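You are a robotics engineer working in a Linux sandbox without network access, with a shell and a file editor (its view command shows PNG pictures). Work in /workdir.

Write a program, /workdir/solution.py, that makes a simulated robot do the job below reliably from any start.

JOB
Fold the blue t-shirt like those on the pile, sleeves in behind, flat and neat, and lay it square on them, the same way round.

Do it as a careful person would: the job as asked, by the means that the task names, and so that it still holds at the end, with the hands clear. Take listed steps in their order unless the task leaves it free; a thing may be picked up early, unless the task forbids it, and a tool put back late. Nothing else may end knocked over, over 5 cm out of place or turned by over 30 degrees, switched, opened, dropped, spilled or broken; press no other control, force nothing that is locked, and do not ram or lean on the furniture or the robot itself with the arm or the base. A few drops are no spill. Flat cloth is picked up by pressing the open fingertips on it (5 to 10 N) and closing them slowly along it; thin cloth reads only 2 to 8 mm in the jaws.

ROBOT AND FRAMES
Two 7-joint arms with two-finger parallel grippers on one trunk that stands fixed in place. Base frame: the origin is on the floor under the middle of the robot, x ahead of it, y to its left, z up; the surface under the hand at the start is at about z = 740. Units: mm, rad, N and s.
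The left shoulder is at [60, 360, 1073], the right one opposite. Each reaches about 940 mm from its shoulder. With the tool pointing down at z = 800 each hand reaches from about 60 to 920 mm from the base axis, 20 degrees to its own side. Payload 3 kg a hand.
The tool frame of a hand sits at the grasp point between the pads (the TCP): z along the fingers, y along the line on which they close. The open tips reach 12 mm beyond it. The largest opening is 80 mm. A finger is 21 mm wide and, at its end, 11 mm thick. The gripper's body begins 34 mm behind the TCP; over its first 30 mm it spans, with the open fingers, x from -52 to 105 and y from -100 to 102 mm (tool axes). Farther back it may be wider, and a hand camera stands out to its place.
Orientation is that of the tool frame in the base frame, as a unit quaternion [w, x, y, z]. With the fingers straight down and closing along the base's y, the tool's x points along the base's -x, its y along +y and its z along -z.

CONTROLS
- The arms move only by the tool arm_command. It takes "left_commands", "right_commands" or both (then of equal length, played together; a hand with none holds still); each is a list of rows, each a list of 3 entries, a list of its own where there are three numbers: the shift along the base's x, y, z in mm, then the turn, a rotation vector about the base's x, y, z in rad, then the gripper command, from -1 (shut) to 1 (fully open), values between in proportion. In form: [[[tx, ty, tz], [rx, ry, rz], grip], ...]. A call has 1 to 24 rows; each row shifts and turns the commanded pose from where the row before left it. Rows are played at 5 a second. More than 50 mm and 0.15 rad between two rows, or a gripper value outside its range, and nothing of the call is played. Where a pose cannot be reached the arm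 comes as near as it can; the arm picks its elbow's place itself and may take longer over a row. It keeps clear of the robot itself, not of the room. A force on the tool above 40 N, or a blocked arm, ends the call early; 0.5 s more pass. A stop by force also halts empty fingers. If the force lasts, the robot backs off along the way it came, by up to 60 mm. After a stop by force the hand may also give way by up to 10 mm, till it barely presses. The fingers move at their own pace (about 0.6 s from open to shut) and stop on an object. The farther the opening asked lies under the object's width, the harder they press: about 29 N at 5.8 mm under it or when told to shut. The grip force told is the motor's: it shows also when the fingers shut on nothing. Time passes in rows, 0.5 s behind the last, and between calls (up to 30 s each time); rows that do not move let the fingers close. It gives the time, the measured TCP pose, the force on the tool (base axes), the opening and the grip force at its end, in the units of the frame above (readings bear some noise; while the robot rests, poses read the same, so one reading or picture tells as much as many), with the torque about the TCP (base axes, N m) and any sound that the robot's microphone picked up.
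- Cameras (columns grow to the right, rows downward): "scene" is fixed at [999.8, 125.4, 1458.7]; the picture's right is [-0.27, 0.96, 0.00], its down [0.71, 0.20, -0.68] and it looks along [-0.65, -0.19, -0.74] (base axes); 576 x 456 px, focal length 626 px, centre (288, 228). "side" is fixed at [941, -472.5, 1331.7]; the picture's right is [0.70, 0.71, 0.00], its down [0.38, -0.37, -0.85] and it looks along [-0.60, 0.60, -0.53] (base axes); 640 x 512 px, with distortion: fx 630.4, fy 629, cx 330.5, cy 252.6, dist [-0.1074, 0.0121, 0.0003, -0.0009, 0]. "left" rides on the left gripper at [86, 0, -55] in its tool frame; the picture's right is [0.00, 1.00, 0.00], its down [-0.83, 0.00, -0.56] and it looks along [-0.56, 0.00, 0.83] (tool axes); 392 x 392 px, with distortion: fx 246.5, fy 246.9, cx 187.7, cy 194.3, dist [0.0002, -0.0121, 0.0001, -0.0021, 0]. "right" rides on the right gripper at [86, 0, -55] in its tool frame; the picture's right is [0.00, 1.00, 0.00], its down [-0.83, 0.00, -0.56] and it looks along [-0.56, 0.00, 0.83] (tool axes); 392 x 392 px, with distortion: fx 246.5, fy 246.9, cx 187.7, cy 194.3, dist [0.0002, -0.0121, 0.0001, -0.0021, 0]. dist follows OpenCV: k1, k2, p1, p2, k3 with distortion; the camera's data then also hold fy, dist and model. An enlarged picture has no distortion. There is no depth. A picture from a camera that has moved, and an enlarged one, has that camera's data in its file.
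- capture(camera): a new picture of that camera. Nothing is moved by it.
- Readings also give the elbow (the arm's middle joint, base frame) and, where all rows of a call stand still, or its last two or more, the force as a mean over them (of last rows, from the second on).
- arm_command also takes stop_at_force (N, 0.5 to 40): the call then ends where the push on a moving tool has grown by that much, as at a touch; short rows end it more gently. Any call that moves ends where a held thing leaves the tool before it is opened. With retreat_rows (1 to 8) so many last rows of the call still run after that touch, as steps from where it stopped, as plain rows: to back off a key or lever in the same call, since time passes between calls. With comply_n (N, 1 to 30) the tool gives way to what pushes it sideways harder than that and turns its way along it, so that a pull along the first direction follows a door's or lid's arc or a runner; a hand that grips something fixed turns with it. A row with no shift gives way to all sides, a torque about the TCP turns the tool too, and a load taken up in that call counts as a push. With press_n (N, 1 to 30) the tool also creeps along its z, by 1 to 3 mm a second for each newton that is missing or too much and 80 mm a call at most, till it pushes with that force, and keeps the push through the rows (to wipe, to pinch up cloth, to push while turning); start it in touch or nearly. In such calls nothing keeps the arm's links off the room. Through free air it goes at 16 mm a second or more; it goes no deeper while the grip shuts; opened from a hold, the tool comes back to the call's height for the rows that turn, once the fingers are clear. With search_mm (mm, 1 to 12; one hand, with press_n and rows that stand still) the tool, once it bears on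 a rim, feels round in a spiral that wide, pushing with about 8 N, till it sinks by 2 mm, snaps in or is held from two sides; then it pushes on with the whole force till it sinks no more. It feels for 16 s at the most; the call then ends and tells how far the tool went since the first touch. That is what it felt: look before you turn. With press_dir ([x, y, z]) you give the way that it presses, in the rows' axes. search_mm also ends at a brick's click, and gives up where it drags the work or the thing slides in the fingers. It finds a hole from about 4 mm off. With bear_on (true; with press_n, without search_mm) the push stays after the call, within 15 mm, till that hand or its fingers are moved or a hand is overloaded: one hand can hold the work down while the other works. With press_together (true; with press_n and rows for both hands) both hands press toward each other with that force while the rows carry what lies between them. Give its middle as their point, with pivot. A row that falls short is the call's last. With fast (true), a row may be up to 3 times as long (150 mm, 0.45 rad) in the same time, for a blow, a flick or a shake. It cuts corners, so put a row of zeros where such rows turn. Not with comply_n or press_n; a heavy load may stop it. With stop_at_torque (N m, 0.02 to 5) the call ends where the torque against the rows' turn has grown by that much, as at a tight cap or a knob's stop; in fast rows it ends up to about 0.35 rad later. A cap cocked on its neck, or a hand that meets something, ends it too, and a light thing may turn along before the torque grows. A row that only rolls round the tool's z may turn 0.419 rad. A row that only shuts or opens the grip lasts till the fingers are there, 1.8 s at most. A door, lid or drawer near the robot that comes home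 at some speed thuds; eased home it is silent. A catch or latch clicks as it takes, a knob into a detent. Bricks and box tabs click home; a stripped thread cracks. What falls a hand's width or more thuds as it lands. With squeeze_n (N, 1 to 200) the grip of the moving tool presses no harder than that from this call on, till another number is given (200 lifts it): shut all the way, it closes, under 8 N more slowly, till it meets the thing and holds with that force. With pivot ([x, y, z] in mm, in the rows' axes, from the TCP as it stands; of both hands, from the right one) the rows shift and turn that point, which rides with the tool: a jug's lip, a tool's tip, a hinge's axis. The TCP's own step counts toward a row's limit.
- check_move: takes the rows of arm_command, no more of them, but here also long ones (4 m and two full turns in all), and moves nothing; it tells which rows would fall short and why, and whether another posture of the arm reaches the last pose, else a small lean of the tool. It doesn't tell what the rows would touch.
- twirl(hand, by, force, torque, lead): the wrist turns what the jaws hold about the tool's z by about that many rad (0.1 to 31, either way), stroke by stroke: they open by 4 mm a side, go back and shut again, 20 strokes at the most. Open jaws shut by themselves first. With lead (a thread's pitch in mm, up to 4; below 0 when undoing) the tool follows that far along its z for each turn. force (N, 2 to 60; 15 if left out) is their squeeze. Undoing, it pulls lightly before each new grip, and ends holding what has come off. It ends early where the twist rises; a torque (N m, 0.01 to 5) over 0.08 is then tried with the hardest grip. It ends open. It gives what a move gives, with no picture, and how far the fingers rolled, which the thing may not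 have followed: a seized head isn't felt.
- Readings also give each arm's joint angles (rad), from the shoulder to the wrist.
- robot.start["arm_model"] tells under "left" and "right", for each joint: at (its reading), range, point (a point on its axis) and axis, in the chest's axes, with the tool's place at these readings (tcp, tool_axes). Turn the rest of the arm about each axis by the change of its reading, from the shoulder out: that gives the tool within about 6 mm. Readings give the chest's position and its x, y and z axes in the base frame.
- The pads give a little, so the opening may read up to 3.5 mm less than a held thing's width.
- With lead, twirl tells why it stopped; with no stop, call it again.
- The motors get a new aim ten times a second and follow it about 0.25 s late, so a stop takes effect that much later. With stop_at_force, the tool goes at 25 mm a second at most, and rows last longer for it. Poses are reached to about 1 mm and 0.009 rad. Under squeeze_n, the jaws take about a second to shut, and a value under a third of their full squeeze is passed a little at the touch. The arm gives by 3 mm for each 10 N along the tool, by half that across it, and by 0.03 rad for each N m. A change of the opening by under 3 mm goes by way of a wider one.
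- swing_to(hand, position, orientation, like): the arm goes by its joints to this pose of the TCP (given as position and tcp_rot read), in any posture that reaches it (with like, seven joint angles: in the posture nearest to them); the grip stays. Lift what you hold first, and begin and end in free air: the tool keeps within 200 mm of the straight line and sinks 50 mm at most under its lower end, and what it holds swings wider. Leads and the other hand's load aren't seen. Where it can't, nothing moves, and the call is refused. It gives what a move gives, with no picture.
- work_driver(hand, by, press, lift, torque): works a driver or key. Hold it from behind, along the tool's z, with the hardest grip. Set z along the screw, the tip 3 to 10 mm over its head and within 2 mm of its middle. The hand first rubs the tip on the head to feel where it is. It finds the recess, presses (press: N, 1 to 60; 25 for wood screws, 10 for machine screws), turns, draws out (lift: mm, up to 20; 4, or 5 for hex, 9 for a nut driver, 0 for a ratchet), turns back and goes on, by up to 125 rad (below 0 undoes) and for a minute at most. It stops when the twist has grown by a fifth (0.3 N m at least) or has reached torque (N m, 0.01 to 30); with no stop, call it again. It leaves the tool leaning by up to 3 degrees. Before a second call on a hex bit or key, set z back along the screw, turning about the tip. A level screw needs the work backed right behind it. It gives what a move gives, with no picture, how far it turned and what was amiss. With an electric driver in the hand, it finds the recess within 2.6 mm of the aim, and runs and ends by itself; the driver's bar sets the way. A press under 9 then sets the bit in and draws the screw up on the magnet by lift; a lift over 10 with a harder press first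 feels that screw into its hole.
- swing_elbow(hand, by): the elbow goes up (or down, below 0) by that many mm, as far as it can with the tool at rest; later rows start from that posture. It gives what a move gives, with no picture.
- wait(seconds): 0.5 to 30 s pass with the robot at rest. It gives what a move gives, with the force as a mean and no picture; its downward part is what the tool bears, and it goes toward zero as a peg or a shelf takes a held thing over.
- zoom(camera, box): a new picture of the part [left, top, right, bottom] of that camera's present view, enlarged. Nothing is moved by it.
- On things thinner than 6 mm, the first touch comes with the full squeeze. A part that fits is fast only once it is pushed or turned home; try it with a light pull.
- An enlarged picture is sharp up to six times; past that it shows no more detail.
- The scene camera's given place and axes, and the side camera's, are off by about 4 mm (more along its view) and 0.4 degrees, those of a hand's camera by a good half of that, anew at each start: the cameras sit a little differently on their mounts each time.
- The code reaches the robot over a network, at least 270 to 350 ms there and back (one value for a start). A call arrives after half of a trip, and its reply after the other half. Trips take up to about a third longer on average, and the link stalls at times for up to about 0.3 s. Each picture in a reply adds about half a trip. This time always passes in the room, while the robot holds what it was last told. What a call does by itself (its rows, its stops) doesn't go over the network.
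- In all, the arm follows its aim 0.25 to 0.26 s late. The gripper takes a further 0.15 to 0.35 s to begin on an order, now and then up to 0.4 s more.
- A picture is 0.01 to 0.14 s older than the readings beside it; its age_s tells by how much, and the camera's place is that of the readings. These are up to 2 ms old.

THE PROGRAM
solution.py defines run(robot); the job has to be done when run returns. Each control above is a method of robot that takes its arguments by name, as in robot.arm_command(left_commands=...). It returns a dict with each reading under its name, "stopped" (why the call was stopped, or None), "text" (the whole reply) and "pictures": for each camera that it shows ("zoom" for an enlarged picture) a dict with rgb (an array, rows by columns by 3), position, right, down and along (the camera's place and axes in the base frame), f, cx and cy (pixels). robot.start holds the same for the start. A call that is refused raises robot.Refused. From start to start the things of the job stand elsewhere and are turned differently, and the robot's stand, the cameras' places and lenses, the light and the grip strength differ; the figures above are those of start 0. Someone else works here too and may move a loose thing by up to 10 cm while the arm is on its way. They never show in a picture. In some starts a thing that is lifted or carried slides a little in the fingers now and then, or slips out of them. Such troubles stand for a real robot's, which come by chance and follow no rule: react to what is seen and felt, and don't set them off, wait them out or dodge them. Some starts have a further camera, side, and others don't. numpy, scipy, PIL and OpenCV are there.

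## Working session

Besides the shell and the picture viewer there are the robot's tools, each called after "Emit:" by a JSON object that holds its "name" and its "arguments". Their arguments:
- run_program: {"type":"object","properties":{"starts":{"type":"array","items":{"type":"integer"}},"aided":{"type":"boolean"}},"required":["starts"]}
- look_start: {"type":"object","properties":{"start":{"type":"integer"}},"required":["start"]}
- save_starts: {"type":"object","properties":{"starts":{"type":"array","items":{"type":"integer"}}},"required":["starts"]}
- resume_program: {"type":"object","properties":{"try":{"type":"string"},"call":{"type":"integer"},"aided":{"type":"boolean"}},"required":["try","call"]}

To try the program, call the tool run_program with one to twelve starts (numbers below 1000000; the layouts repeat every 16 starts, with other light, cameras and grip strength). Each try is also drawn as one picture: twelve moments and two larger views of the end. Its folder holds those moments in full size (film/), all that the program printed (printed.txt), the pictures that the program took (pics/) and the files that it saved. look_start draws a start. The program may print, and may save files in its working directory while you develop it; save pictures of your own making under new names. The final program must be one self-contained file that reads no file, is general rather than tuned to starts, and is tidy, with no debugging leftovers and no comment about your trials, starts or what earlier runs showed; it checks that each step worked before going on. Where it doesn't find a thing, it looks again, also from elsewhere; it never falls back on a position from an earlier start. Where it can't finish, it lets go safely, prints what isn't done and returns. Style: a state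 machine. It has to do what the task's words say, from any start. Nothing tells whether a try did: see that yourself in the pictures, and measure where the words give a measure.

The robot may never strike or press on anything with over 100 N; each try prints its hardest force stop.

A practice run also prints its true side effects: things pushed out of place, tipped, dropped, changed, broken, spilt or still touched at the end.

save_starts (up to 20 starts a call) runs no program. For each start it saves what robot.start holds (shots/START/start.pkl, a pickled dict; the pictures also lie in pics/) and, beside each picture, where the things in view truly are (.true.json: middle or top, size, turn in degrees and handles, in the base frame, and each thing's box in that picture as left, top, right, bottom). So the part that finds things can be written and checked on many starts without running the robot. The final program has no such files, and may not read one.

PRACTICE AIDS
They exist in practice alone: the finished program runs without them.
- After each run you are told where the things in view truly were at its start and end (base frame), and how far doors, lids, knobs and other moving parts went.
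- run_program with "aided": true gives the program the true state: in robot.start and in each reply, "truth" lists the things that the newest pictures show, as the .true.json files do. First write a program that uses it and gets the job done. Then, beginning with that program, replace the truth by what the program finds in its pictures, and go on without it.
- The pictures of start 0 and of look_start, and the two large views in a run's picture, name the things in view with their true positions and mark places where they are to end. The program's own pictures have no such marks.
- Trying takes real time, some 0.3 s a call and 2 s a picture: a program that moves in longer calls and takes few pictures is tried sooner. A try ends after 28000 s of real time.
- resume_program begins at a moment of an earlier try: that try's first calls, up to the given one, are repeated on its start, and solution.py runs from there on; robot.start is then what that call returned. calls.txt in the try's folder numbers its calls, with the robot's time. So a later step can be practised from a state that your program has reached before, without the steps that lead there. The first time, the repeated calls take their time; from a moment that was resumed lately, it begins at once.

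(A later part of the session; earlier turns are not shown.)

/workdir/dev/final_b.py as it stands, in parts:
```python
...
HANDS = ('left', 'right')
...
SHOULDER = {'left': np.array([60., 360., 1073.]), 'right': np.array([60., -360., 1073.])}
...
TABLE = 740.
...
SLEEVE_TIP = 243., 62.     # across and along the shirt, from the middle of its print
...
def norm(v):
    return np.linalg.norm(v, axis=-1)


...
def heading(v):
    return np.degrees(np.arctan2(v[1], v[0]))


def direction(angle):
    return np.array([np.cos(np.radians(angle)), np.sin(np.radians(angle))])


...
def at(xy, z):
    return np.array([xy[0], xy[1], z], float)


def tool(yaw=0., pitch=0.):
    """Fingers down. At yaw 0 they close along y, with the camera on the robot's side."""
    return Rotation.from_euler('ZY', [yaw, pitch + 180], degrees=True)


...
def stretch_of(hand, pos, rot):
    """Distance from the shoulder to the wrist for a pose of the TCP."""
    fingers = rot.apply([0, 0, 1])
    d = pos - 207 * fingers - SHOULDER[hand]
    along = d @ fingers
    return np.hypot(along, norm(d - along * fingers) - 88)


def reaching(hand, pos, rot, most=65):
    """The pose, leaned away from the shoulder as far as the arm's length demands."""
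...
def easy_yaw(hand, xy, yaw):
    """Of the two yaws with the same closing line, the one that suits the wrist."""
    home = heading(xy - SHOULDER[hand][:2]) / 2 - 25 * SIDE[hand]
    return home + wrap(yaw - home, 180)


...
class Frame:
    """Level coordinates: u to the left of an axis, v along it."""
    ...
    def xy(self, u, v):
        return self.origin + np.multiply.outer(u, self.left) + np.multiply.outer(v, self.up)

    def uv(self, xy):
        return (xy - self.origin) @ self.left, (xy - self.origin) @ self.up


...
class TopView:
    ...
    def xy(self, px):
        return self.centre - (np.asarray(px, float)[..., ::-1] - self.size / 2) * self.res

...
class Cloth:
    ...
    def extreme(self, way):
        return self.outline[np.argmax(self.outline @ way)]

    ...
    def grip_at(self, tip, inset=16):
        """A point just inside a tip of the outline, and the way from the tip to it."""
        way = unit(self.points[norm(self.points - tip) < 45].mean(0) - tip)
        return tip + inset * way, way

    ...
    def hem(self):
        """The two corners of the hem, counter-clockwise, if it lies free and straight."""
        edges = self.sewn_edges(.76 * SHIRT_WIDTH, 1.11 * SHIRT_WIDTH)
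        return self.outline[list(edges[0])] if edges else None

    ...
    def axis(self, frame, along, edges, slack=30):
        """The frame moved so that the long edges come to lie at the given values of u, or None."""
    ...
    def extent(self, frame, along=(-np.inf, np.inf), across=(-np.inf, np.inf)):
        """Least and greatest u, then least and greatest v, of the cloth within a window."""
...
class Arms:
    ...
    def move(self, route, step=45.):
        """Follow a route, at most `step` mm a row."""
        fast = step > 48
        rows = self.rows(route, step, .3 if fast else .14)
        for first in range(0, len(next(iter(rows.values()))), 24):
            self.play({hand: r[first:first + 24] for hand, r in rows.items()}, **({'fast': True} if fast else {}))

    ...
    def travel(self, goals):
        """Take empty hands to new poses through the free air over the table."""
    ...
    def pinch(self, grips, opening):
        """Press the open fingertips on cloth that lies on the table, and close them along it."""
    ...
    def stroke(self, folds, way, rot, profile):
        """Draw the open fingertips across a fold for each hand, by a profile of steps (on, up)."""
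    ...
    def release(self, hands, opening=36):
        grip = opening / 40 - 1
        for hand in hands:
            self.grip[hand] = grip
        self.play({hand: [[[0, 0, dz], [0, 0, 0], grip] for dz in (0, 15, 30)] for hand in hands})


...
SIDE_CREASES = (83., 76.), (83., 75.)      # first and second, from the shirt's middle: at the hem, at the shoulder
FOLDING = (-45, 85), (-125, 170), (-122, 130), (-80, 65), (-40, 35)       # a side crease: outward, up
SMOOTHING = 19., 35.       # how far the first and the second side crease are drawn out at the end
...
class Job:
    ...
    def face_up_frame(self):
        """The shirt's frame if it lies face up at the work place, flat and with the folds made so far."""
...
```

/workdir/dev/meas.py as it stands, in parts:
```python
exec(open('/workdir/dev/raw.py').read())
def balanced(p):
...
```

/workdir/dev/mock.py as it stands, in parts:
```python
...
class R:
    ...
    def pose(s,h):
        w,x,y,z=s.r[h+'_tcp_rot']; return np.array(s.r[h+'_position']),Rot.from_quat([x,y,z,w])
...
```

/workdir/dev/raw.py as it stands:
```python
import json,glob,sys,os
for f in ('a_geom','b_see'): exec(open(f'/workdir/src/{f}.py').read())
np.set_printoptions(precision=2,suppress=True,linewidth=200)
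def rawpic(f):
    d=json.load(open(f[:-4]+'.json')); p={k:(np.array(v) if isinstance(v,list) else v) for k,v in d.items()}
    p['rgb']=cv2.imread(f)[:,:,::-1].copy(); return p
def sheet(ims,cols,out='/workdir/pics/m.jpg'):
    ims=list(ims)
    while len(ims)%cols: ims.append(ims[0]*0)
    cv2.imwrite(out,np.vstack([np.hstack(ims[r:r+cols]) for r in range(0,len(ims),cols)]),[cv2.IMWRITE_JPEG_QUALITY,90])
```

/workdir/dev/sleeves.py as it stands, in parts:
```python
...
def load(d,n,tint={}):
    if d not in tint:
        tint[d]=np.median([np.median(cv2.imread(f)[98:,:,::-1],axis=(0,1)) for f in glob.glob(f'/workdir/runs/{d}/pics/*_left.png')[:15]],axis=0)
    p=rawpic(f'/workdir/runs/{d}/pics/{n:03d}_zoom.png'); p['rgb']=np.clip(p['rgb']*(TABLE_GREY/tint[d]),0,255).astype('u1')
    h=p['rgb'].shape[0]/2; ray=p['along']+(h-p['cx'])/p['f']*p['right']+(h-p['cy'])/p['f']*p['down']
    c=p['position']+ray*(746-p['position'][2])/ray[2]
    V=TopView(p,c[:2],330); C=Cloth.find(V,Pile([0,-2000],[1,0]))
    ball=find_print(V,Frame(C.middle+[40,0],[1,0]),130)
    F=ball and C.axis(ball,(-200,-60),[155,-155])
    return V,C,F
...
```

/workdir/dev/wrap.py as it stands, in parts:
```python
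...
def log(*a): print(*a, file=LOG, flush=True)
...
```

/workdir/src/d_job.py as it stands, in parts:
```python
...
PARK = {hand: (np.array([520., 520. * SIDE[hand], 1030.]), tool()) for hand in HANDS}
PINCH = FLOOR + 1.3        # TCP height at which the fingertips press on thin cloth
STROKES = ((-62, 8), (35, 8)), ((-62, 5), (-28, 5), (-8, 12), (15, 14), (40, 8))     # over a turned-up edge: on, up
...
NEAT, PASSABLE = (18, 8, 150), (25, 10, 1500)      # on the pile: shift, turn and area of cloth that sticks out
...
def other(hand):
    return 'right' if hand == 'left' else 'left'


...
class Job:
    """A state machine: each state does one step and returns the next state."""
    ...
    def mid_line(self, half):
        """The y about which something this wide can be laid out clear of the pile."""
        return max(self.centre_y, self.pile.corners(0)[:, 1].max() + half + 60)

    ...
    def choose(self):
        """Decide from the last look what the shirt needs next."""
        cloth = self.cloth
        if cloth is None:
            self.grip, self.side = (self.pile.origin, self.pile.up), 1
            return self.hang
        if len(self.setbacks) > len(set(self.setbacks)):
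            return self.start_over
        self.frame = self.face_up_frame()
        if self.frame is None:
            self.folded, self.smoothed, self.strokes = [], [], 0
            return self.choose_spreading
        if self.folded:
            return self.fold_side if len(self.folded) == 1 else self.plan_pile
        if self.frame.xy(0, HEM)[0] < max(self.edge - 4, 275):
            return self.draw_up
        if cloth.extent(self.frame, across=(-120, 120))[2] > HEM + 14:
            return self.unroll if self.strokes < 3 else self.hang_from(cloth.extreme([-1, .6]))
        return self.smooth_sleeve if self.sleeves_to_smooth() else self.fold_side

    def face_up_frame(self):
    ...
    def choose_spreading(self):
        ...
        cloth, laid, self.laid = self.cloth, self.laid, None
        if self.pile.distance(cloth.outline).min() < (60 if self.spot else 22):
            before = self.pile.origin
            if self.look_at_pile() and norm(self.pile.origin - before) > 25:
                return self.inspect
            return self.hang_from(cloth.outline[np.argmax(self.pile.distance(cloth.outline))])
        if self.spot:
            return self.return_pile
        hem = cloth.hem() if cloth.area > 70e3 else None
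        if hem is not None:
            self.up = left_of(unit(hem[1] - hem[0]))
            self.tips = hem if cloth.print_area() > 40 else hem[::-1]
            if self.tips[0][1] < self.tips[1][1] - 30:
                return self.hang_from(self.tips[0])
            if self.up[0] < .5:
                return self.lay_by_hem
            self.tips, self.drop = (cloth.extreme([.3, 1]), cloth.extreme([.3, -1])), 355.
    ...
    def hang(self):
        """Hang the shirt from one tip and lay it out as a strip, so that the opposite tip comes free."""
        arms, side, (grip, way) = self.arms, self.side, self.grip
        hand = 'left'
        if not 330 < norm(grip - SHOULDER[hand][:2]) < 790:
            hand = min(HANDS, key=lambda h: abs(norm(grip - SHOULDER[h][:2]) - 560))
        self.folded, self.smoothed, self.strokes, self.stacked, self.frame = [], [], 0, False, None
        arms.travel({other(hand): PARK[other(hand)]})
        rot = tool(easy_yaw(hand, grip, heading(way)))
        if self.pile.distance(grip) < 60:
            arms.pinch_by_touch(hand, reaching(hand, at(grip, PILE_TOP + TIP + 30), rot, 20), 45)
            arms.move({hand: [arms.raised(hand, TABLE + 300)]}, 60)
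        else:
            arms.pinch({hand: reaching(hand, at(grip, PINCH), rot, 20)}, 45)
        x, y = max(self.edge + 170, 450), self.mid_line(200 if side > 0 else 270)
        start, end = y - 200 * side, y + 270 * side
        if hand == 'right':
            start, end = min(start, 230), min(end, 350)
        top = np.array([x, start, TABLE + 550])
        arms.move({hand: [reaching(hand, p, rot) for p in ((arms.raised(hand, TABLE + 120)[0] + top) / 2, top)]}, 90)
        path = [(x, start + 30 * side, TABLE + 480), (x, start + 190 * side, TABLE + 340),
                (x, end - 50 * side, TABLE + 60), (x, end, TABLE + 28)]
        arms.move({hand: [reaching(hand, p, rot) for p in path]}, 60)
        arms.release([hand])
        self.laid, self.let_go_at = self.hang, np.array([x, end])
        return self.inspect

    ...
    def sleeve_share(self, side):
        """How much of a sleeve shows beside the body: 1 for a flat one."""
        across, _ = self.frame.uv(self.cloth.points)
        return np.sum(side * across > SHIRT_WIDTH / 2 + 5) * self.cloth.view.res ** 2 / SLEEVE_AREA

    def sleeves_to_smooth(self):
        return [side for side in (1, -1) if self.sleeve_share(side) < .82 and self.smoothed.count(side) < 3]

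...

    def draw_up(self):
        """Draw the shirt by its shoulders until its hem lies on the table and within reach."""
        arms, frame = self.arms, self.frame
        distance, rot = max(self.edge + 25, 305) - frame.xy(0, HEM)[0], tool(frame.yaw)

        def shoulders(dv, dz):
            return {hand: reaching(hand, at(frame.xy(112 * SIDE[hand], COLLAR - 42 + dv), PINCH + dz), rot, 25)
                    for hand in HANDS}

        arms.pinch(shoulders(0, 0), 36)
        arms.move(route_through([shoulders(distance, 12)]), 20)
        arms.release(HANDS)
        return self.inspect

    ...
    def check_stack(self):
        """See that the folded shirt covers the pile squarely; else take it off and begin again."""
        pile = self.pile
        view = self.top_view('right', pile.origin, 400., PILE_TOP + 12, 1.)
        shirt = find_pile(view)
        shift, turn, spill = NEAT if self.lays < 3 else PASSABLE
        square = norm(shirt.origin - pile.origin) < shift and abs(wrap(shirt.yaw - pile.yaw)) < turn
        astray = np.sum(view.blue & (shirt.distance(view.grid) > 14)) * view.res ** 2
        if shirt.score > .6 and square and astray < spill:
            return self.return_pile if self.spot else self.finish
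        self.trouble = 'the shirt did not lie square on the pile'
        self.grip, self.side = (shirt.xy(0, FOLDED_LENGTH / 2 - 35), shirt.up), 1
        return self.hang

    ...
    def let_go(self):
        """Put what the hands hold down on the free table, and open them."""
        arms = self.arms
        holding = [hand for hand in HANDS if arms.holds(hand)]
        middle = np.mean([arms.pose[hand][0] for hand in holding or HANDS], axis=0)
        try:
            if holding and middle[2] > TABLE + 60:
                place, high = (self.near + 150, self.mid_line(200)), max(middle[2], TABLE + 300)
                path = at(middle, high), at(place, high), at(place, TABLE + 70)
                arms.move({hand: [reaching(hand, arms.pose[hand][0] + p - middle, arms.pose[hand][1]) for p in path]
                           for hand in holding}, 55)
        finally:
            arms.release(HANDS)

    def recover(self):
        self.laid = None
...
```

```bash
cd /workdir; cp -r src dev/src033; python3 - <<'E'
p='src/d_job.py'; s=open(p).read()
def rep(a,b):
    global s
    assert s.count(a)==1,(s.count(a),a); s=s.replace(a,b)
rep("        return self.smooth_sleeve if self.sleeves_to_smooth() else self.fold_side\n","        return self.choose_smoothing\n")
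i=s.index("    def sleeves_to_smooth(self):"); j=s.index("    def draw_up(self):")
s=s[:i]+'''    def choose_smoothing(self):
        """Smooth a sleeve that is turned back or pleated; a tip that is tucked under comes free in the fold."""
        frame, cloth = self.frame, self.cloth
        for side in (1, -1):
            if self.sleeve_share(side) > .82 or self.smoothed.count(side) > 1:
                continue
            self.side = side
            across, along = frame.uv(cloth.extreme(side * frame.left))
            if max(side * cloth.extent(frame, along=(-12, 2))[:2]) < 176:
                return self.stroke_sleeve
            if 8 < SLEEVE_TIP[0] - side * across < 36 and abs(along - SLEEVE_TIP[1]) < 30:
                return self.pull_sleeve
        return self.fold_side

    def begin_sleeve(self):
        """The hand for the chosen sleeve, its turn and the way along the sleeve; the other hand makes room."""
        middle, outward = self.frame.xy(183 * self.side, 40), direction(self.frame.yaw + 118 * self.side)
        hand = min(HANDS, key=lambda h: norm(middle - SHOULDER[h][:2]))
        self.smoothed.append(self.side)
        self.arms.travel({other(hand): PARK[other(hand)]})
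        return hand, tool(easy_yaw(hand, middle, heading(outward))), outward

    def stroke_sleeve(self):
        """Stroke a turned-back cuff flat."""
        profile = STROKES[self.side in self.smoothed]
        hand, rot, outward = self.begin_sleeve()
        self.arms.stroke({hand: self.frame.xy(183 * self.side, 40)}, outward, rot, profile)
        return self.inspect

    def pull_sleeve(self):
        """Draw a pleated sleeve straight out by its tip, no farther than its slack allows."""
        arms, way = self.arms, self.side * self.frame.left
        hand, rot, _ = self.begin_sleeve()
        tip = self.cloth.extreme(way)
        grip, _ = self.cloth.grip_at(tip)
        slack = SLEEVE_TIP[0] - (tip - self.frame.origin) @ way
        arms.pinch({hand: reaching(hand, at(grip, PINCH), rot, 20)}, 38)
        arms.move({hand: [reaching(hand, at(grip + (slack + 4) * way, PINCH + 10), rot, 20)]}, 20)
        arms.release([hand])
        return self.inspect

'''+s[j:]
rep("hem = cloth.hem() if cloth.area > 70e3 else None","hem = cloth.hem() if cloth.area > 57e3 else None")
rep("NEAT if self.lays < 3 else PASSABLE","NEAT if self.lays < 2 else PASSABLE")
rep('''        try:
            if holding and middle[2] > TABLE + 60:
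                place, high = (self.near + 150, self.mid_line(200)), max(middle[2], TABLE + 300)
                path = at(middle, high), at(place, high), at(place, TABLE + 70)
                arms.move({hand: [reaching(hand, arms.pose[hand][0] + p - middle, arms.pose[hand][1]) for p in path]
                           for hand in holding}, 55)
        finally:
            arms.release(HANDS)
''','''        if holding and middle[2] > TABLE + 60:
            place, high = (self.near + 150, self.mid_line(200)), max(middle[2], TABLE + 300)
            path = at(middle, high), at(place, high), at(place, TABLE + 70)
            with suppress(Trouble):
                arms.move({hand: [reaching(hand, arms.pose[hand][0] + p - middle, arms.pose[hand][1]) for p in path]
                           for hand in holding}, 55)
        with suppress(Trouble):
            arms.release(HANDS)
''')
open(p,'w').write(s)
E
grep -n "STATES" dev/cfg.py; cat dev/cfg.py; cat dev/mk.sh
cat > /tmp/sl2.py <<'E'
exec(open('/workdir/dev/sleeves.py').read().split("def old")[0])
L=[('033_start67',n) for n in (161,170,180,438,447,501,510,773,823,831,902,911,929)]+[('033_start61',n) for n in (85,98,413,481,490)]+[('033_start63',n) for n in (531,540,547)]
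for d,n in L:
    V,C,F=load(d,n); o=[]
    for s in (1,-1):
        q=np.sum(s*F.uv(C.points)[0]>160)/6600; a,b=F.uv(C.extreme(s*F.left)); pit=max(s*C.extent(F,along=(-12,2))[:2])
        act='-' if q>.82 else 'STROKE' if pit<176 else 'PULL' if 8<243-s*a<36 and abs(b-62)<30 else 'skip'
        o.append(f'{q:.2f} tip {s*a:.0f},{b:.0f} pit {pit:.0f} {act:7s}')
    print(d[-2:],n,*o)
E
python3 /tmp/sl2.py
```

```text
3:STATES = 'survey inspect choose start_over hang spread lay_by_hem unroll smooth_sleeve draw_up fold_side plan_pile fetch_pile return_pile fold_half check_stack'.split()


STATES = 'survey inspect choose start_over hang spread lay_by_hem unroll smooth_sleeve draw_up fold_side plan_pile fetch_pile return_pile fold_half check_stack'.split()
LIMIT = (500, 7000)
FAIL_ONCE = False
FORCE_SIDE = 0
SNAP = True
VARIANTS = {}
cd /workdir; cat src/*.py dev/cfg.py dev/wrap.py > solution.py; python3 -m py_compile solution.py
67 161 1.04 tip 245,64 pit 201 -       0.87 tip 234,74 pit 192 -      
67 170 0.76 tip 228,66 pit 191 PULL    0.79 tip 228,76 pit 189 PULL   
67 180 1.15 tip 247,51 pit 210 -       0.88 tip 232,76 pit 194 -      
67 438 0.31 tip 186,3 pit 186 skip    0.71 tip 227,65 pit 184 PULL   
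67 447 0.42 tip 194,-24 pit 186 skip    0.97 tip 242,66 pit 199 -      
67 501 0.58 tip 199,20 pit 194 skip    0.78 tip 241,54 pit 196 skip   
67 510 0.55 tip 209,9 pit 204 skip    1.15 tip 258,46 pit 213 -      
67 773 0.55 tip 192,-2 pit 191 skip    0.63 tip 225,59 pit 182 PULL   
67 823 0.64 tip 200,5 pit 197 skip    0.91 tip 241,65 pit 194 -      
67 831 0.57 tip 195,2 pit 194 skip    0.80 tip 233,68 pit 191 PULL   
67 902 0.47 tip 217,33 pit 185 PULL    0.37 tip 208,82 pit 174 STROKE 
67 911 0.75 tip 243,25 pit 210 skip    0.51 tip 217,86 pit 176 STROKE 
67 929 0.71 tip 242,33 pit 204 skip    0.76 tip 233,83 pit 187 PULL   
61 85 0.90 tip 239,62 pit 196 -       0.53 tip 216,59 pit 187 PULL   
61 98 1.02 tip 245,60 pit 203 -       0.84 tip 242,46 pit 203 -      
61 413 0.60 tip 199,-6 pit 198 skip    0.82 tip 228,77 pit 191 -      
61 481 0.90 tip 233,54 pit 200 -       0.78 tip 231,62 pit 193 PULL   
61 490 1.12 tip 246,49 pit 212 -       0.97 tip 239,62 pit 201 -      
63 531 0.79 tip 227,65 pit 193 PULL    0.30 tip 195,85 pit 159 STROKE 
63 540 0.98 tip 242,59 pit 202 -       0.35 tip 197,84 pit 163 STROKE 
63 547 0.99 tip 242,58 pit 203 -       1.02 tip 226,47 pit 213 -      
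```

```bash
cd /workdir; python3 - <<'E'
p='src/d_job.py'; s=open(p).read()
def rep(a,b):
    global s
    assert s.count(a)==1,(s.count(a),a); s=s.replace(a,b)
rep("grip + (slack + 4) * way","grip + slack * way")
rep("        rot = tool(easy_yaw(hand, grip, heading(way)))\n","        cramped = grip[0] > self.far - 70      # there the gripper's narrow side has to face what stands behind\n        rot = tool(0. if cramped else easy_yaw(hand, grip, heading(way)))\n")
open(p,'w').write(s)
E
sed -i 's/smooth_sleeve/stroke_sleeve pull_sleeve/; s/SNAP = True/SNAP = False/' dev/cfg.py; sh dev/mk.sh; python3 dev/mock.py up | cut -c1-120 | tail -32
cat > /tmp/unit.py <<'E'
# exercise the sleeve states offline on saved pictures with a stub robot
import pickle,sys
exec(open('/workdir/dev/sleeves.py').read().split("def old")[0])
for f in ('c_arms','d_job'): exec(open(f'/workdir/src/{f}.py').read())
class R:
    class Refused(Exception): pass
    def __init__(s): s.start=pickle.load(open('/workdir/shots/1/start.pkl','rb')); s.r=dict(s.start); s.log=[]
    def arm_command(s,fast=False,**k):
        s.r=dict(s.r,stopped=None,text='')
        for h in HANDS:
            rows=k.get(h+'_commands')
            if not rows: continue
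            w,x,y,z=s.r[h+'_tcp_rot']; p,Q=np.array(s.r[h+'_position']),Rotation.from_quat([x,y,z,w])
            for a,b,g in rows:
                assert np.linalg.norm(a)<=50*(1+2*fast) and np.linalg.norm(b)<=.15*(1+2*fast)
                p=p+a; Q=Rotation.from_rotvec(b)*Q
            x,y,z,w=Q.as_quat(); s.r[h+'_position']=p.tolist(); s.r[h+'_tcp_rot']=[w,x,y,z]; s.r[h+'_gripper_width']=max(4,40*(g+1)); s.log.append((h[0],p.round().tolist(),round(g,1)))
        return s.r
for d,n in (('033_start67',170),('033_start67',438),('033_start67',510),('033_start63',540)):
    V,C,F=load(d,n); r=R(); J=Job(r); J.cloth,J.frame=C,F
    st=J.choose_smoothing(); print(d,n,st.__name__,J.side)
    if st!=J.fold_side: st(); print('  ',r.log[1:],J.smoothed)
E
python3 /tmp/unit.py
```

```text
CHOOSE t=78
   folds 0 ok ball [624.  -0.] -0.2 frame (array([624. ,   0.4]), np.float64(0.0)) ext [-225.   225.  -268.8  149.2] mid
FOLD_SIDE t=78
   first side 1 0
INSPECT t=93
   p06_look area 107483.0 print 6572.0 mid [567.  -41.1]
CHOOSE t=97
   folds 1 ok ball [623.9  -0. ] -0.1 frame (array([623.9,  -0. ]), np.float64(-0.6)) ext [-225.7   89.4 -267.6  150. ] 
FOLD_SIDE t=97
INSPECT t=112
   p07_look area 74485.0 print 6553.0 mid [563.2   0.5]
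CHOOSE t=115
   folds 2 ok ball [624.  -0.] -0.1 frame (array([624. ,   0.5]), np.float64(0.0)) ext [ -89.    89.  -268.4  150.6] mid
PLAN_PILE t=115
   pile [ 524.7 -535.9] 8.2 0.78 true []
FETCH_PILE t=118
   pile [ 523.5 -526.6] 8.2 0.78 true []
FETCH_PILE t=129
   pile [ 523.7 -526.6] 8.2 0.78 true []
FETCH_PILE t=140
   pile [ 523.5 -526.6] 8.2 0.78 true []
FETCH_PILE t=152
   pile [ 523.7 -526.6] 8.2 0.78 true []
FETCH_PILE t=163
   pile [ 523.5 -526.6] 8.2 0.78 true []
FETCH_PILE t=174
FOLD_HALF t=174
   SWING left [562.   63.5 865. ] 175.40000000000006 [ 0.3  0.1  0.1  1.9 -0.   1.1  0.4] None
CHECK_STACK t=190
   p08_packet score 0.7 off [-9.3 -5. ] -0.1 astray 0
RETURN_PILE t=194

033_start67 170 pull_sleeve 1
   [('l', [631.0, 231.0, 800.0], -0.1), ('l', [631.0, 231.0, 753.0], -0.1), ('l', [631.0, 231.0, 761.0], -1.0), ('l', [630.0, 246.0, 763.0], -1.0), ('l', [630.0, 246.0, 808.0], -0.1)] [1]
033_start67 438 pull_sleeve -1
   [('r', [653.0, -178.0, 800.0], -0.1), ('r', [653.0, -178.0, 753.0], -0.1), ('r', [653.0, -178.0, 761.0], -1.0), ('r', [655.0, -194.0, 763.0], -1.0), ('r', [655.0, -194.0, 808.0], -0.1)] [-1]
033_start67 510 fold_side 1
033_start63 540 stroke_sleeve -1
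   [('r', [720.0, 22.0, 807.0], 0.2), ('r', [678.0, -65.0, 760.0], 0.2), ('r', [678.0, -65.0, 805.0], 0.2)] [-1]
```

```bash
cd /workdir; python3 - <<'E'
p='src/d_job.py'; s=open(p).read()
def rep(a,b):
    global s
    assert s.count(a)==1,(s.count(a),a); s=s.replace(a,b)
rep('''        """The hand for the chosen sleeve, its turn and the way along the sleeve; the other hand makes room."""
        middle, outward = self.frame.xy(183 * self.side, 40), direction(self.frame.yaw + 118 * self.side)
''','''        """Make room for the hand nearest to the chosen sleeve: that hand, its turn, the sleeve's middle and axis."""
        middle, outward = self.frame.xy(183 * self.side, 40), direction(self.frame.yaw + 118 * self.side)
''')
rep("return hand, tool(easy_yaw(hand, middle, heading(outward))), outward","return hand, tool(easy_yaw(hand, middle, heading(outward))), middle, outward")
rep('''        hand, rot, outward = self.begin_sleeve()
        self.arms.stroke({hand: self.frame.xy(183 * self.side, 40)}, outward, rot, profile)''','''        hand, rot, middle, outward = self.begin_sleeve()
        self.arms.stroke({hand: middle}, outward, rot, profile)''')
rep("hand, rot, _ = self.begin_sleeve()","hand, rot, _, _ = self.begin_sleeve()")
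open(p,'w').write(s)
E
python3 /tmp/unit.py | cut -c1-150; cat src/*.py > solution.py; cp solution.py dev/final_c.py; python3 -m py_compile solution.py; awk 'length>120' solution.py | wc -l; diff dev/final_b.py solution.py | grep -c '^[<>]'
```

```text
033_start67 170 pull_sleeve 1
   [('l', [631.0, 231.0, 800.0], -0.1), ('l', [631.0, 231.0, 753.0], -0.1), ('l', [631.0, 231.0, 761.0], -1.0), ('l', [630.0, 246.0, 763.0], -1.0), ('
033_start67 438 pull_sleeve -1
   [('r', [653.0, -178.0, 800.0], -0.1), ('r', [653.0, -178.0, 753.0], -0.1), ('r', [653.0, -178.0, 761.0], -1.0), ('r', [655.0, -194.0, 763.0], -1.0)
033_start67 510 fold_side 1
033_start63 540 stroke_sleeve -1
   [('r', [720.0, 22.0, 807.0], 0.2), ('r', [678.0, -65.0, 760.0], 0.2), ('r', [678.0, -65.0, 805.0], 0.2)] [-1]
0
78
```

Emit:
{"name": "run_program", "arguments": {"starts": [83,77,79,72,73,74]}}

```text
start 83: the program ran to its end; ended at 233 s after 108 calls; force stops 0; side effects: none; picture: runs/034_start83/film.png
truly, at the start (base frame, mm): blue t-shirt middle [477.0, -76.0, 762.0]; folded blue t-shirt middle [442.0, -407.0, 771.0], turned -95.0 degrees; folded blue t-shirt middle [452.0, -409.0, 750.0], turned -97.0 degrees
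truly, at the end (base frame, mm): blue t-shirt middle [436.0, -408.0, 798.0]; folded blue t-shirt middle [442.0, -407.0, 771.0], turned -95.0 degrees; folded blue t-shirt middle [452.0, -409.0, 750.0], turned -97.0 degrees

start 77: the program ran to its end; ended at 474 s after 219 calls; force stops 0; side effects: none; picture: runs/034_start77/film.png
truly, at the start (base frame, mm): blue t-shirt middle [696.0, -36.0, 762.0]; folded blue t-shirt middle [608.0, -470.0, 771.0], turned -83.0 degrees; folded blue t-shirt middle [620.0, -461.0, 750.0], turned -86.0 degrees
truly, at the end (base frame, mm): blue t-shirt middle [609.0, -478.0, 797.0]; folded blue t-shirt middle [613.0, -470.0, 771.0], turned -85.0 degrees; folded blue t-shirt middle [626.0, -467.0, 750.0], turned -86.0 degrees

start 79: the program ran to its end; ended at 2423 s after 1085 calls; force stops 0; side effects: none; picture: runs/034_start79/film.png
truly, at the start (base frame, mm): blue t-shirt middle [563.0, 96.0, 762.0]; folded blue t-shirt middle [538.0, -277.0, 771.0], turned -101.0 degrees; folded blue t-shirt middle [548.0, -280.0, 750.0], turned -103.0 degrees
truly, at the end (base frame, mm): blue t-shirt middle [620.0, 133.0, 757.0]; folded blue t-shirt middle [536.0, -277.0, 771.0], turned -101.0 degrees; folded blue t-shirt middle [546.0, -279.0, 750.0], turned -103.0 degrees
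Not done: the shirt is not folded and on the pile. Last trouble: a pose was out of reach.

start 72: the program ran to its end; ended at 842 s after 370 calls; force stops 0; side effects: none; picture: runs/034_start72/film.png
truly, at the start (base frame, mm): blue t-shirt middle [600.0, -12.0, 762.0]; folded blue t-shirt middle [691.0, -393.0, 771.0], turned -71.0 degrees; folded blue t-shirt middle [700.0, -383.0, 750.0], turned -74.0 degrees
truly, at the end (base frame, mm): blue t-shirt middle [689.0, -395.0, 798.0]; folded blue t-shirt middle [694.0, -393.0, 771.0], turned -74.0 degrees; folded blue t-shirt middle [705.0, -386.0, 750.0], turned -75.0 degrees

start 73: the program ran to its end; ended at 252 s after 114 calls; force stops 0; side effects: none; picture: runs/034_start73/film.png
truly, at the start (base frame, mm): blue t-shirt middle [489.0, -112.0, 762.0]; folded blue t-shirt middle [536.0, -556.0, 771.0], turned -73.0 degrees; folded blue t-shirt middle [545.0, -545.0, 750.0], turned -76.0 degrees
truly, at the end (base frame, mm): blue t-shirt middle [530.0, -562.0, 799.0]; folded blue t-shirt middle [537.0, -556.0, 771.0], turned -75.0 degrees; folded blue t-shirt middle [549.0, -549.0, 750.0], turned -77.0 degrees

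start 74: the program ran to its end; ended at 264 s after 120 calls; force stops 0; side effects: none; picture: runs/034_start74/film.png
truly, at the start (base frame, mm): blue t-shirt middle [495.0, -181.0, 762.0]; folded blue t-shirt middle [456.0, -452.0, 771.0], turned -107.0 degrees; folded blue t-shirt middle [465.0, -451.0, 750.0], turned -110.0 degrees
truly, at the end (base frame, mm): blue t-shirt middle [448.0, -443.0, 797.0]; folded blue t-shirt middle [455.0, -449.0, 771.0], turned -109.0 degrees; folded blue t-shirt middle [464.0, -452.0, 750.0], turned -110.0 degrees
```

```bash
cd /workdir; python3 dev/meas.py 034 | cut -c1-150; cat > dev/zooms.py <<'E'
exec(open('/workdir/dev/raw.py').read())
d=sys.argv[1]; a,b=int(sys.argv[2]),int(sys.argv[3]); S=int(sys.argv[4]) if len(sys.argv)>4 else 160
fs=[f for f in sorted(glob.glob(f'/workdir/runs/{d}/pics/*.png'),key=lambda f:int(os.path.basename(f).split('_')[0])) if 'zoom' in f or 'right' in f][3:]
ims=[]
for f in fs[a:b]:
    im=cv2.resize(cv2.imread(f),(S,S),interpolation=cv2.INTER_AREA); cv2.putText(im,os.path.basename(f).split('_')[0],(3,14),0,.5,(0,0,255),2); ims.append(im)
print(len(fs)); sheet(ims,1600//S)
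E
python3 dev/zooms.py 034_start79 0 110; grep -E "swing" runs/034_start79/calls.txt | tr '\n' ';'
```

```text
/034_start72 s=0.71 rect 198x221 fill 0.88 u [(-90, 85), (-101, 93), (-103, 94)] v -115 107 over 15 area>14 38 >18 0 >22 0
/034_start73 s=0.78 rect 193x221 fill 0.88 u [(-86, 86), (-93, 95), (-95, 98)] v -111 110 over 10 area>14 0 >18 0 >22 0
/034_start74 s=0.79 rect 187x223 fill 0.90 u [(-88, 86), (-91, 89), (-94, 93)] v -113 110 over 6 area>14 0 >18 0 >22 0
/034_start77 s=0.75 rect 198x221 fill 0.88 u [(-89, 89), (-96, 94), (-101, 97)] v -112 110 over 13 area>14 0 >18 0 >22 0
/034_start79 s=0.70 rect 207x225 fill 0.86 u [(-92, 95), (-98, 101), (-100, 106)] v -113 115 over 18 area>14 129 >18 0 >22 0
/034_start83 s=0.73 rect 188x216 fill 0.89 u [(-85, 85), (-94, 92), (-96, 92)] v -112 105 over 8 area>14 0 >18 0 >22 0
102
122 272.6 s swing_to;183 403.2 s swing_to;192 433.2 s swing_to;342 776.2 s swing_to;343 778.8 s swing_to;354 802.5 s swing_to;355 805.1 s swing_to;481 1078.1 s swing_to;659 1489.5 s swing_to;694 1559.4 s swing_to;695 1562.3 s swing_to;705 1584.3 s swing_to;706 1587.3 s swing_to;970 2161.0 s swing_to;1080 2412.2 s swing_to;1081 2415.3 s swing_to;
```

View /workdir/pics/m.jpg

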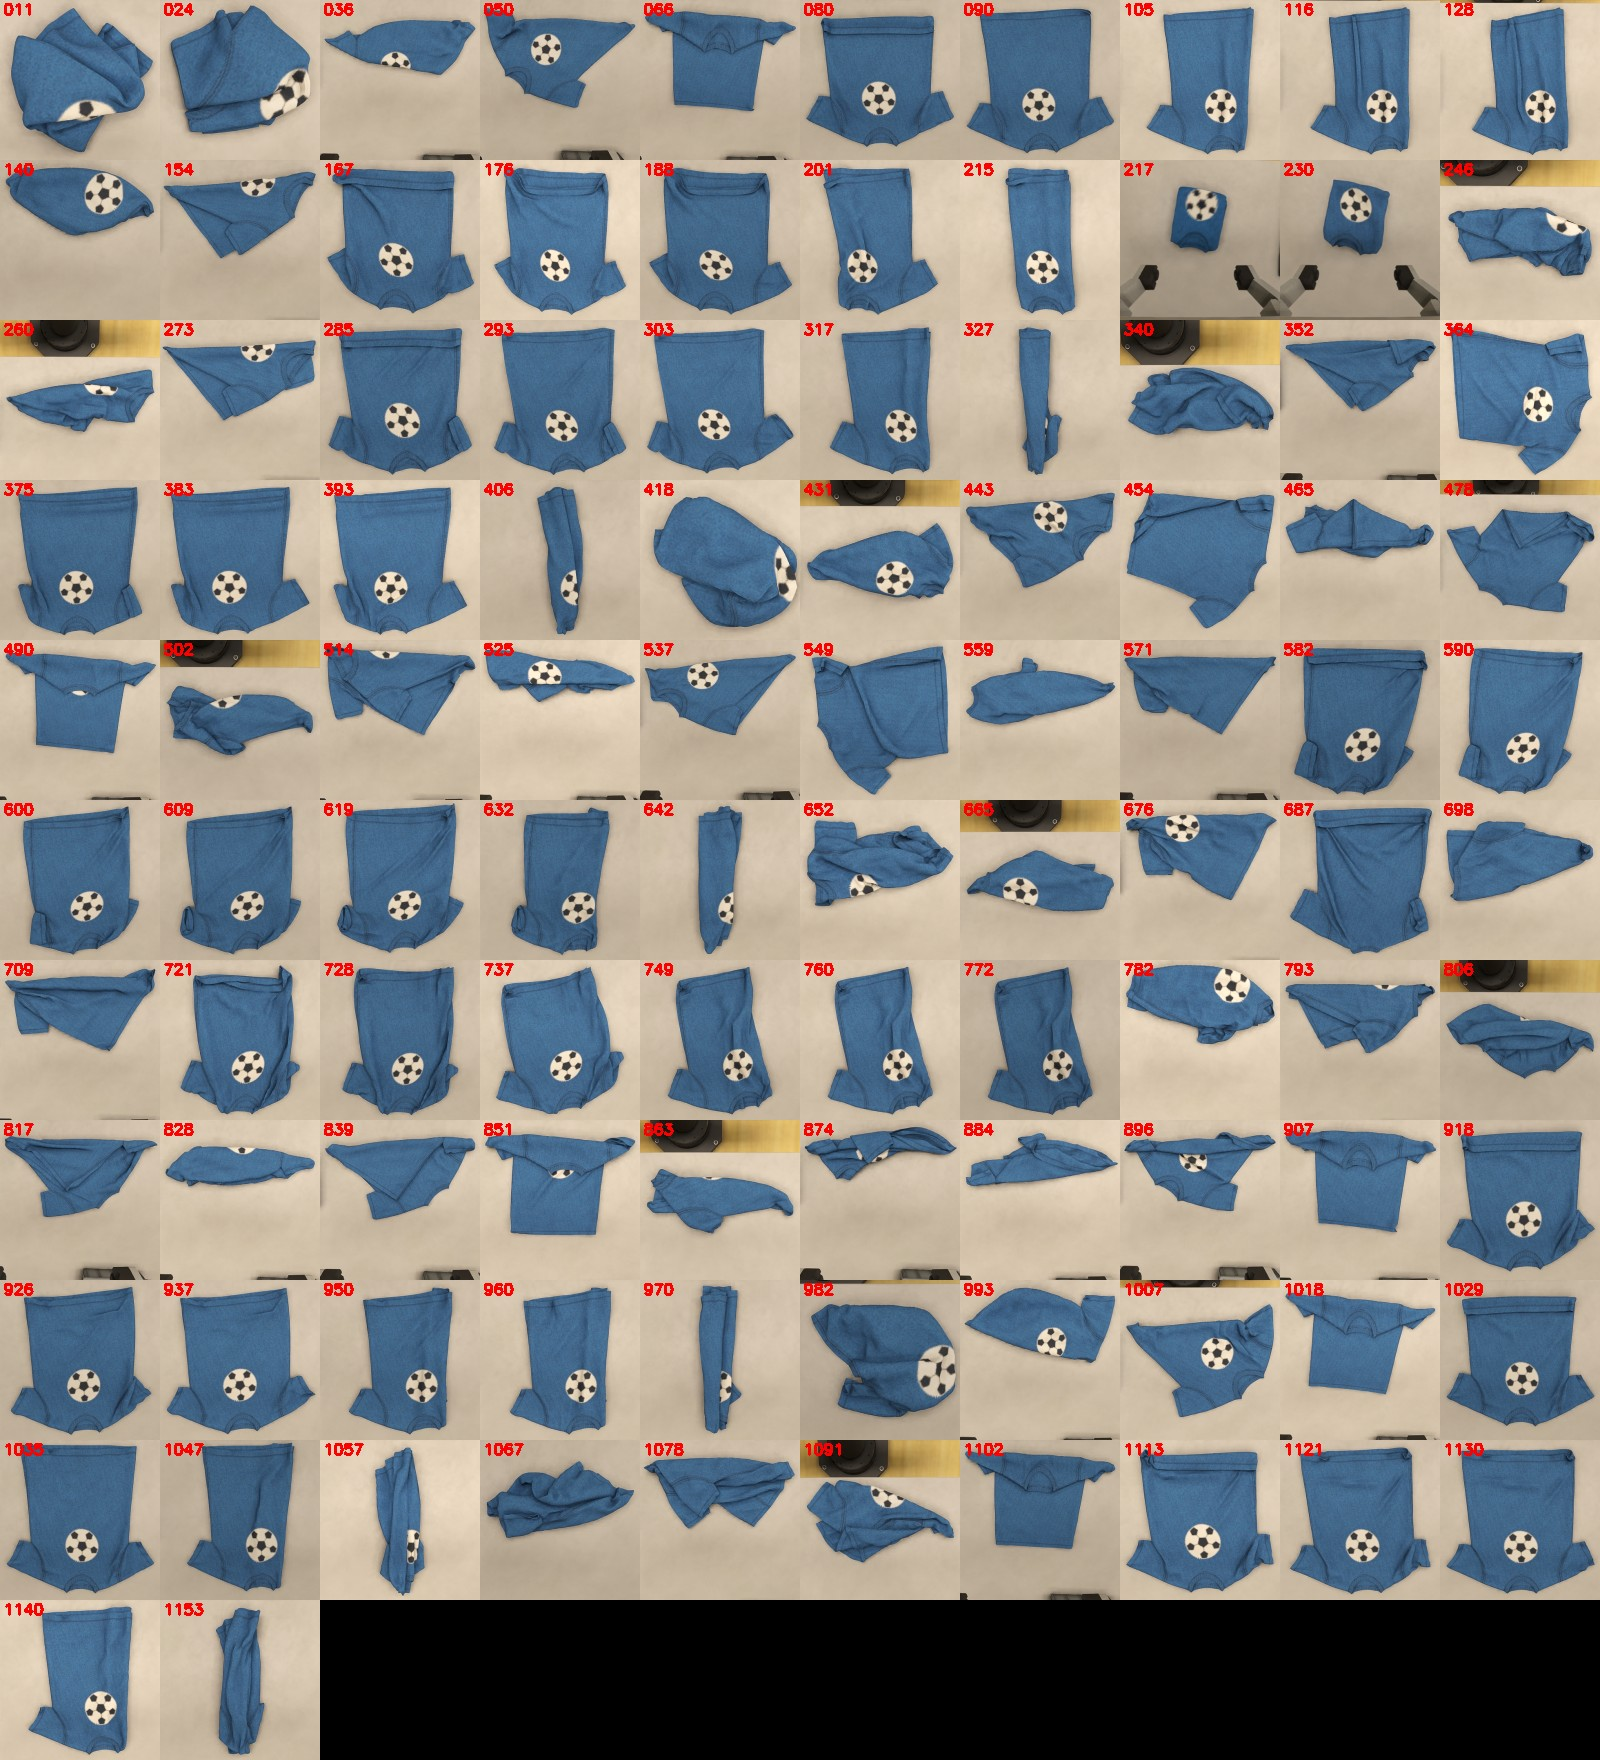

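```bash
cd /workdir; cat > /tmp/fs.py <<'E'
exec(open('/workdir/dev/sleeves.py').read().split("IDEAL=")[0].replace("    ball=find_print","    return V,C,None\n    ball=find_print"))
for f in ('c_arms','d_job'): exec(open(f'/workdir/src/{f}.py').read())
import pickle
def case(d,n,folded,side,res):
    V,C,_=load(d,n); J=Job.__new__(Job); J.cloth=C; J.folded=folded; J.frame=Frame(C.middle+[50,0],[1,0]); frame=J.face_up_frame()
    if frame is None: print(d,n,'none'); return
    folds=len(folded); far,near=HANDS[::side]
    low, high = side * np.array(SIDE_CREASES[folds])
    hem = C.extent(frame, across=(low - 8, low + 8))[2]
    shoulder = C.extent(frame, across=(high, high + 16) if side > 0 else (high - 16, high))[3]
    def crease(out, dz):
        return {hand: reaching(hand, at(frame.xy(u + side * out, v), PINCH + dz), tool(frame.yaw), 30) for hand, u, v in ((near, low, hem + 17), (far, high, shoulder - 20))}
    st=[crease(*s) for s in ((0,0),*FOLDING,(SMOOTHING[folds],14))]
    tilt=lambda r: np.degrees(np.arccos(-r.apply([0,0,1])[2]))
    print(d[-2:],n,'side',side,res,'ball',frame.origin.round(),round(frame.yaw),'far',st[0][far][0][:2].round(),' '.join(f'{stretch_of(far,*s[far]):.0f}/{tilt(s[far][1]):.0f}' for s in st),'near',st[0][near][0][:2].round())
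    return d,n,side,res,frame.origin,frame.yaw,st
D='034_start79'; out=[]
for a in [(D,90,[],1,'ok'),(D,105,[1],-1,'PINCH'),(D,116,[1],-1,'PINCH'),(D,188,[],-1,'ok'),(D,201,[-1],1,'ok'),(D,317,[1],-1,'STRIP'),(D,393,[],-1,'STRIP'),(D,632,[1],-1,'STRIP'),(D,749,[1],-1,'PINCH'),(D,950,[1],-1,'PINCH'),(D,960,[1],-1,'STRIP'),(D,1047,[1],-1,'STRIP'),(D,1140,[1],-1,'STRIP'),('033_start63',558,[1],-1,'STRIP'),('033_start63',710,[1],-1,'ok'),('033_start61',98,[],-1,'STRIP'),('033_start61',199,[1],-1,'ok'),('033_start61',502,[1],-1,'ok'),('033_start67',938,[],1,'STRIP')]:
    out.append(case(*a))
pickle.dump(out,open('/tmp/fs.pkl','wb'))
E
python3 /tmp/fs.py; python3 - <<E
L=[l.split() for l in open('/workdir/runs/034_start79/calls.txt')]
t=0;seg=[];k=0
import glob,os
Z=sorted(int(os.path.basename(f).split('_')[0]) for f in glob.glob('/workdir/runs/034_start79/pics/*_zoom.png'))
for l in L:
    dt=float(l[1])-t; t=float(l[1])
    if l[3]=='zoom':
        if Z[k] in (105,116,128,201,215,317,327,406,642,760,772,960,970,1057,1153): print(Z[k],l[0],' '.join(seg))
        seg=[];k+=1
    elif l[3]!='capture': seg.append(f'{l[3][0]}{dt:.1f}')
E
```

```text
79 90 side 1 ok ball [620. 125.] 2 far [746. 206.] 625/0 628/0 659/0 656/0 641/0 631/0 618/0 near [363. 199.]
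79 105 side -1 PINCH ball [619. 158.] 2 far [751.  88.] 697/16 697/20 714/30 714/30 698/30 697/22 696/9 near [372.  66.]
79 116 side -1 PINCH ball [616. 156.] 3 far [749.  88.] 698/15 698/19 711/30 712/30 697/29 697/21 695/9 near [371.  60.]
79 188 side -1 ok ball [630. 139.] 0 far [748.  64.] 697/10 696/15 700/30 700/30 697/23 696/16 697/6 near [380.  55.]
79 201 side 1 ok ball [630. 126.] 5 far [746. 212.] 624/nan 630/nan 664/nan 660/nan 644/nan 632/nan 613/nan near [376. 186.]
79 317 side -1 STRIP ball [642. 192.] 3 far [769. 124.] 703/30 710/30 750/30 750/30 733/30 716/30 697/22 near [397.  96.]
79 393 side -1 STRIP ball [684. 117.] 0 far [812.  41.] 697/30 702/30 738/30 738/30 723/30 708/30 698/23 near [444.  34.]
79 632 side -1 STRIP ball [642. 163.] -4 far [765.  79.] 697/19 696/25 730/30 730/30 711/30 697/27 698/10 near [393.  99.]
79 749 side -1 PINCH ball [634. 209.] 10 far [770. 158.] 723/30 727/30 760/30 761/30 747/30 733/30 706/30 near [402.  82.]
79 950 side -1 PINCH ball [625. 164.] 1 far [760.  91.] 697/20 697/24 725/30 725/30 708/30 698/26 696/12 near [386.  76.]
79 960 side -1 STRIP ball [626. 164.] 1 far [760.  92.] 698/20 696/25 726/30 726/30 708/30 697/27 697/12 near [385.  76.]
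79 1047 side -1 STRIP ball [644. 162.] -1 far [767.  85.] 697/21 697/26 730/30 730/30 712/30 696/29 696/13 near [389.  82.]
79 1140 side -1 STRIP ball [652. 176.] 2 far [780. 106.] 703/30 709/30 748/30 748/30 732/30 715/30 697/22 near [402.  83.]
63 558 side -1 STRIP ball [646. 178.] 2 far [774. 108.] 699/30 705/30 745/30 745/30 728/30 711/30 698/20 near [397.  85.]
63 710 side -1 ok ball [636. 140.] -1 far [759.  63.] 696/14 698/18 711/30 711/30 697/28 696/20 695/7 near [382.  63.]
61 98 side -1 STRIP ball [721. -46.] -2 far [ 839. -127.] 698/12 696/14 697/24 697/24 698/19 697/15 698/9 near [ 474. -120.]
61 199 side -1 ok ball [710.  10.] -2 far [827. -68.] 697/15 697/17 697/30 697/30 698/24 697/19 696/10 near [456. -66.]
61 502 side -1 ok ball [726.   4.] -6 far [830. -82.] 697/14 697/17 700/30 701/30 697/25 696/19 697/8 near [463. -52.]
67 938 side 1 STRIP ball [606.  19.] -19 far [710.  64.] 636/nan 632/nan 651/nan 648/nan 640/nan 636/nan 632/nan near [402. 176.]
105 82 a4.0 a2.9 a1.6 a3.9 a2.6 a3.4 a2.6 a3.4 a2.3
116 92 a3.3 a2.8 a1.7 a1.4 a2.3 a3.4 a2.4
128 102 a3.3 a2.8 a1.7 a3.3 a2.7 a3.5 a2.3
201 167 a3.4 a3.1 a1.7 a6.3 a2.2 a2.8 a2.2 a3.5 a2.2
215 179 a3.3 a2.8 a1.6 a7.0 a1.9 a3.6 a2.8 a3.7 a2.3
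317 273 a3.3 a3.4 a2.5 a1.1 a6.3 a2.7 a2.7 a2.8 a3.4 a2.3
327 283 a3.3 a3.6 a1.7 a2.7 a2.2 a3.4 a2.3 a3.6
406 357 a2.7 a3.0 a1.6 a2.0 a2.2 a3.0 a2.3 a2.6 s3.3 s2.6
642 584 a2.6 a2.9 a1.7 a6.3 a2.5 a3.3 a2.0 a3.5
760 699 a2.6 a3.8 a2.1 a1.9 a3.1 s3.6 s2.9 a1.6
772 710 a3.5 a3.9 a1.5 a2.8 a2.8 s4.5 s3.0 a1.7
960 894 a3.3 a2.8 a1.7 a2.8 a2.0 a2.9 a2.4
970 904 a3.3 a3.7 a1.6 a2.9 a2.5 a3.2 a1.9 a3.6
1057 989 a2.5 a3.6 a1.7 a2.8 a2.5 a3.0 a2.8 a3.0
1153 1083 a3.4 a3.1 a1.6 a2.3 a2.9 a3.7 a2.6 a2.1 s3.2 s3.1/tmp/fs.py:14: RuntimeWarning: invalid value encountered in arccos
  tilt=lambda r: np.degrees(np.arccos(-r.apply([0,0,1])[2]))
```

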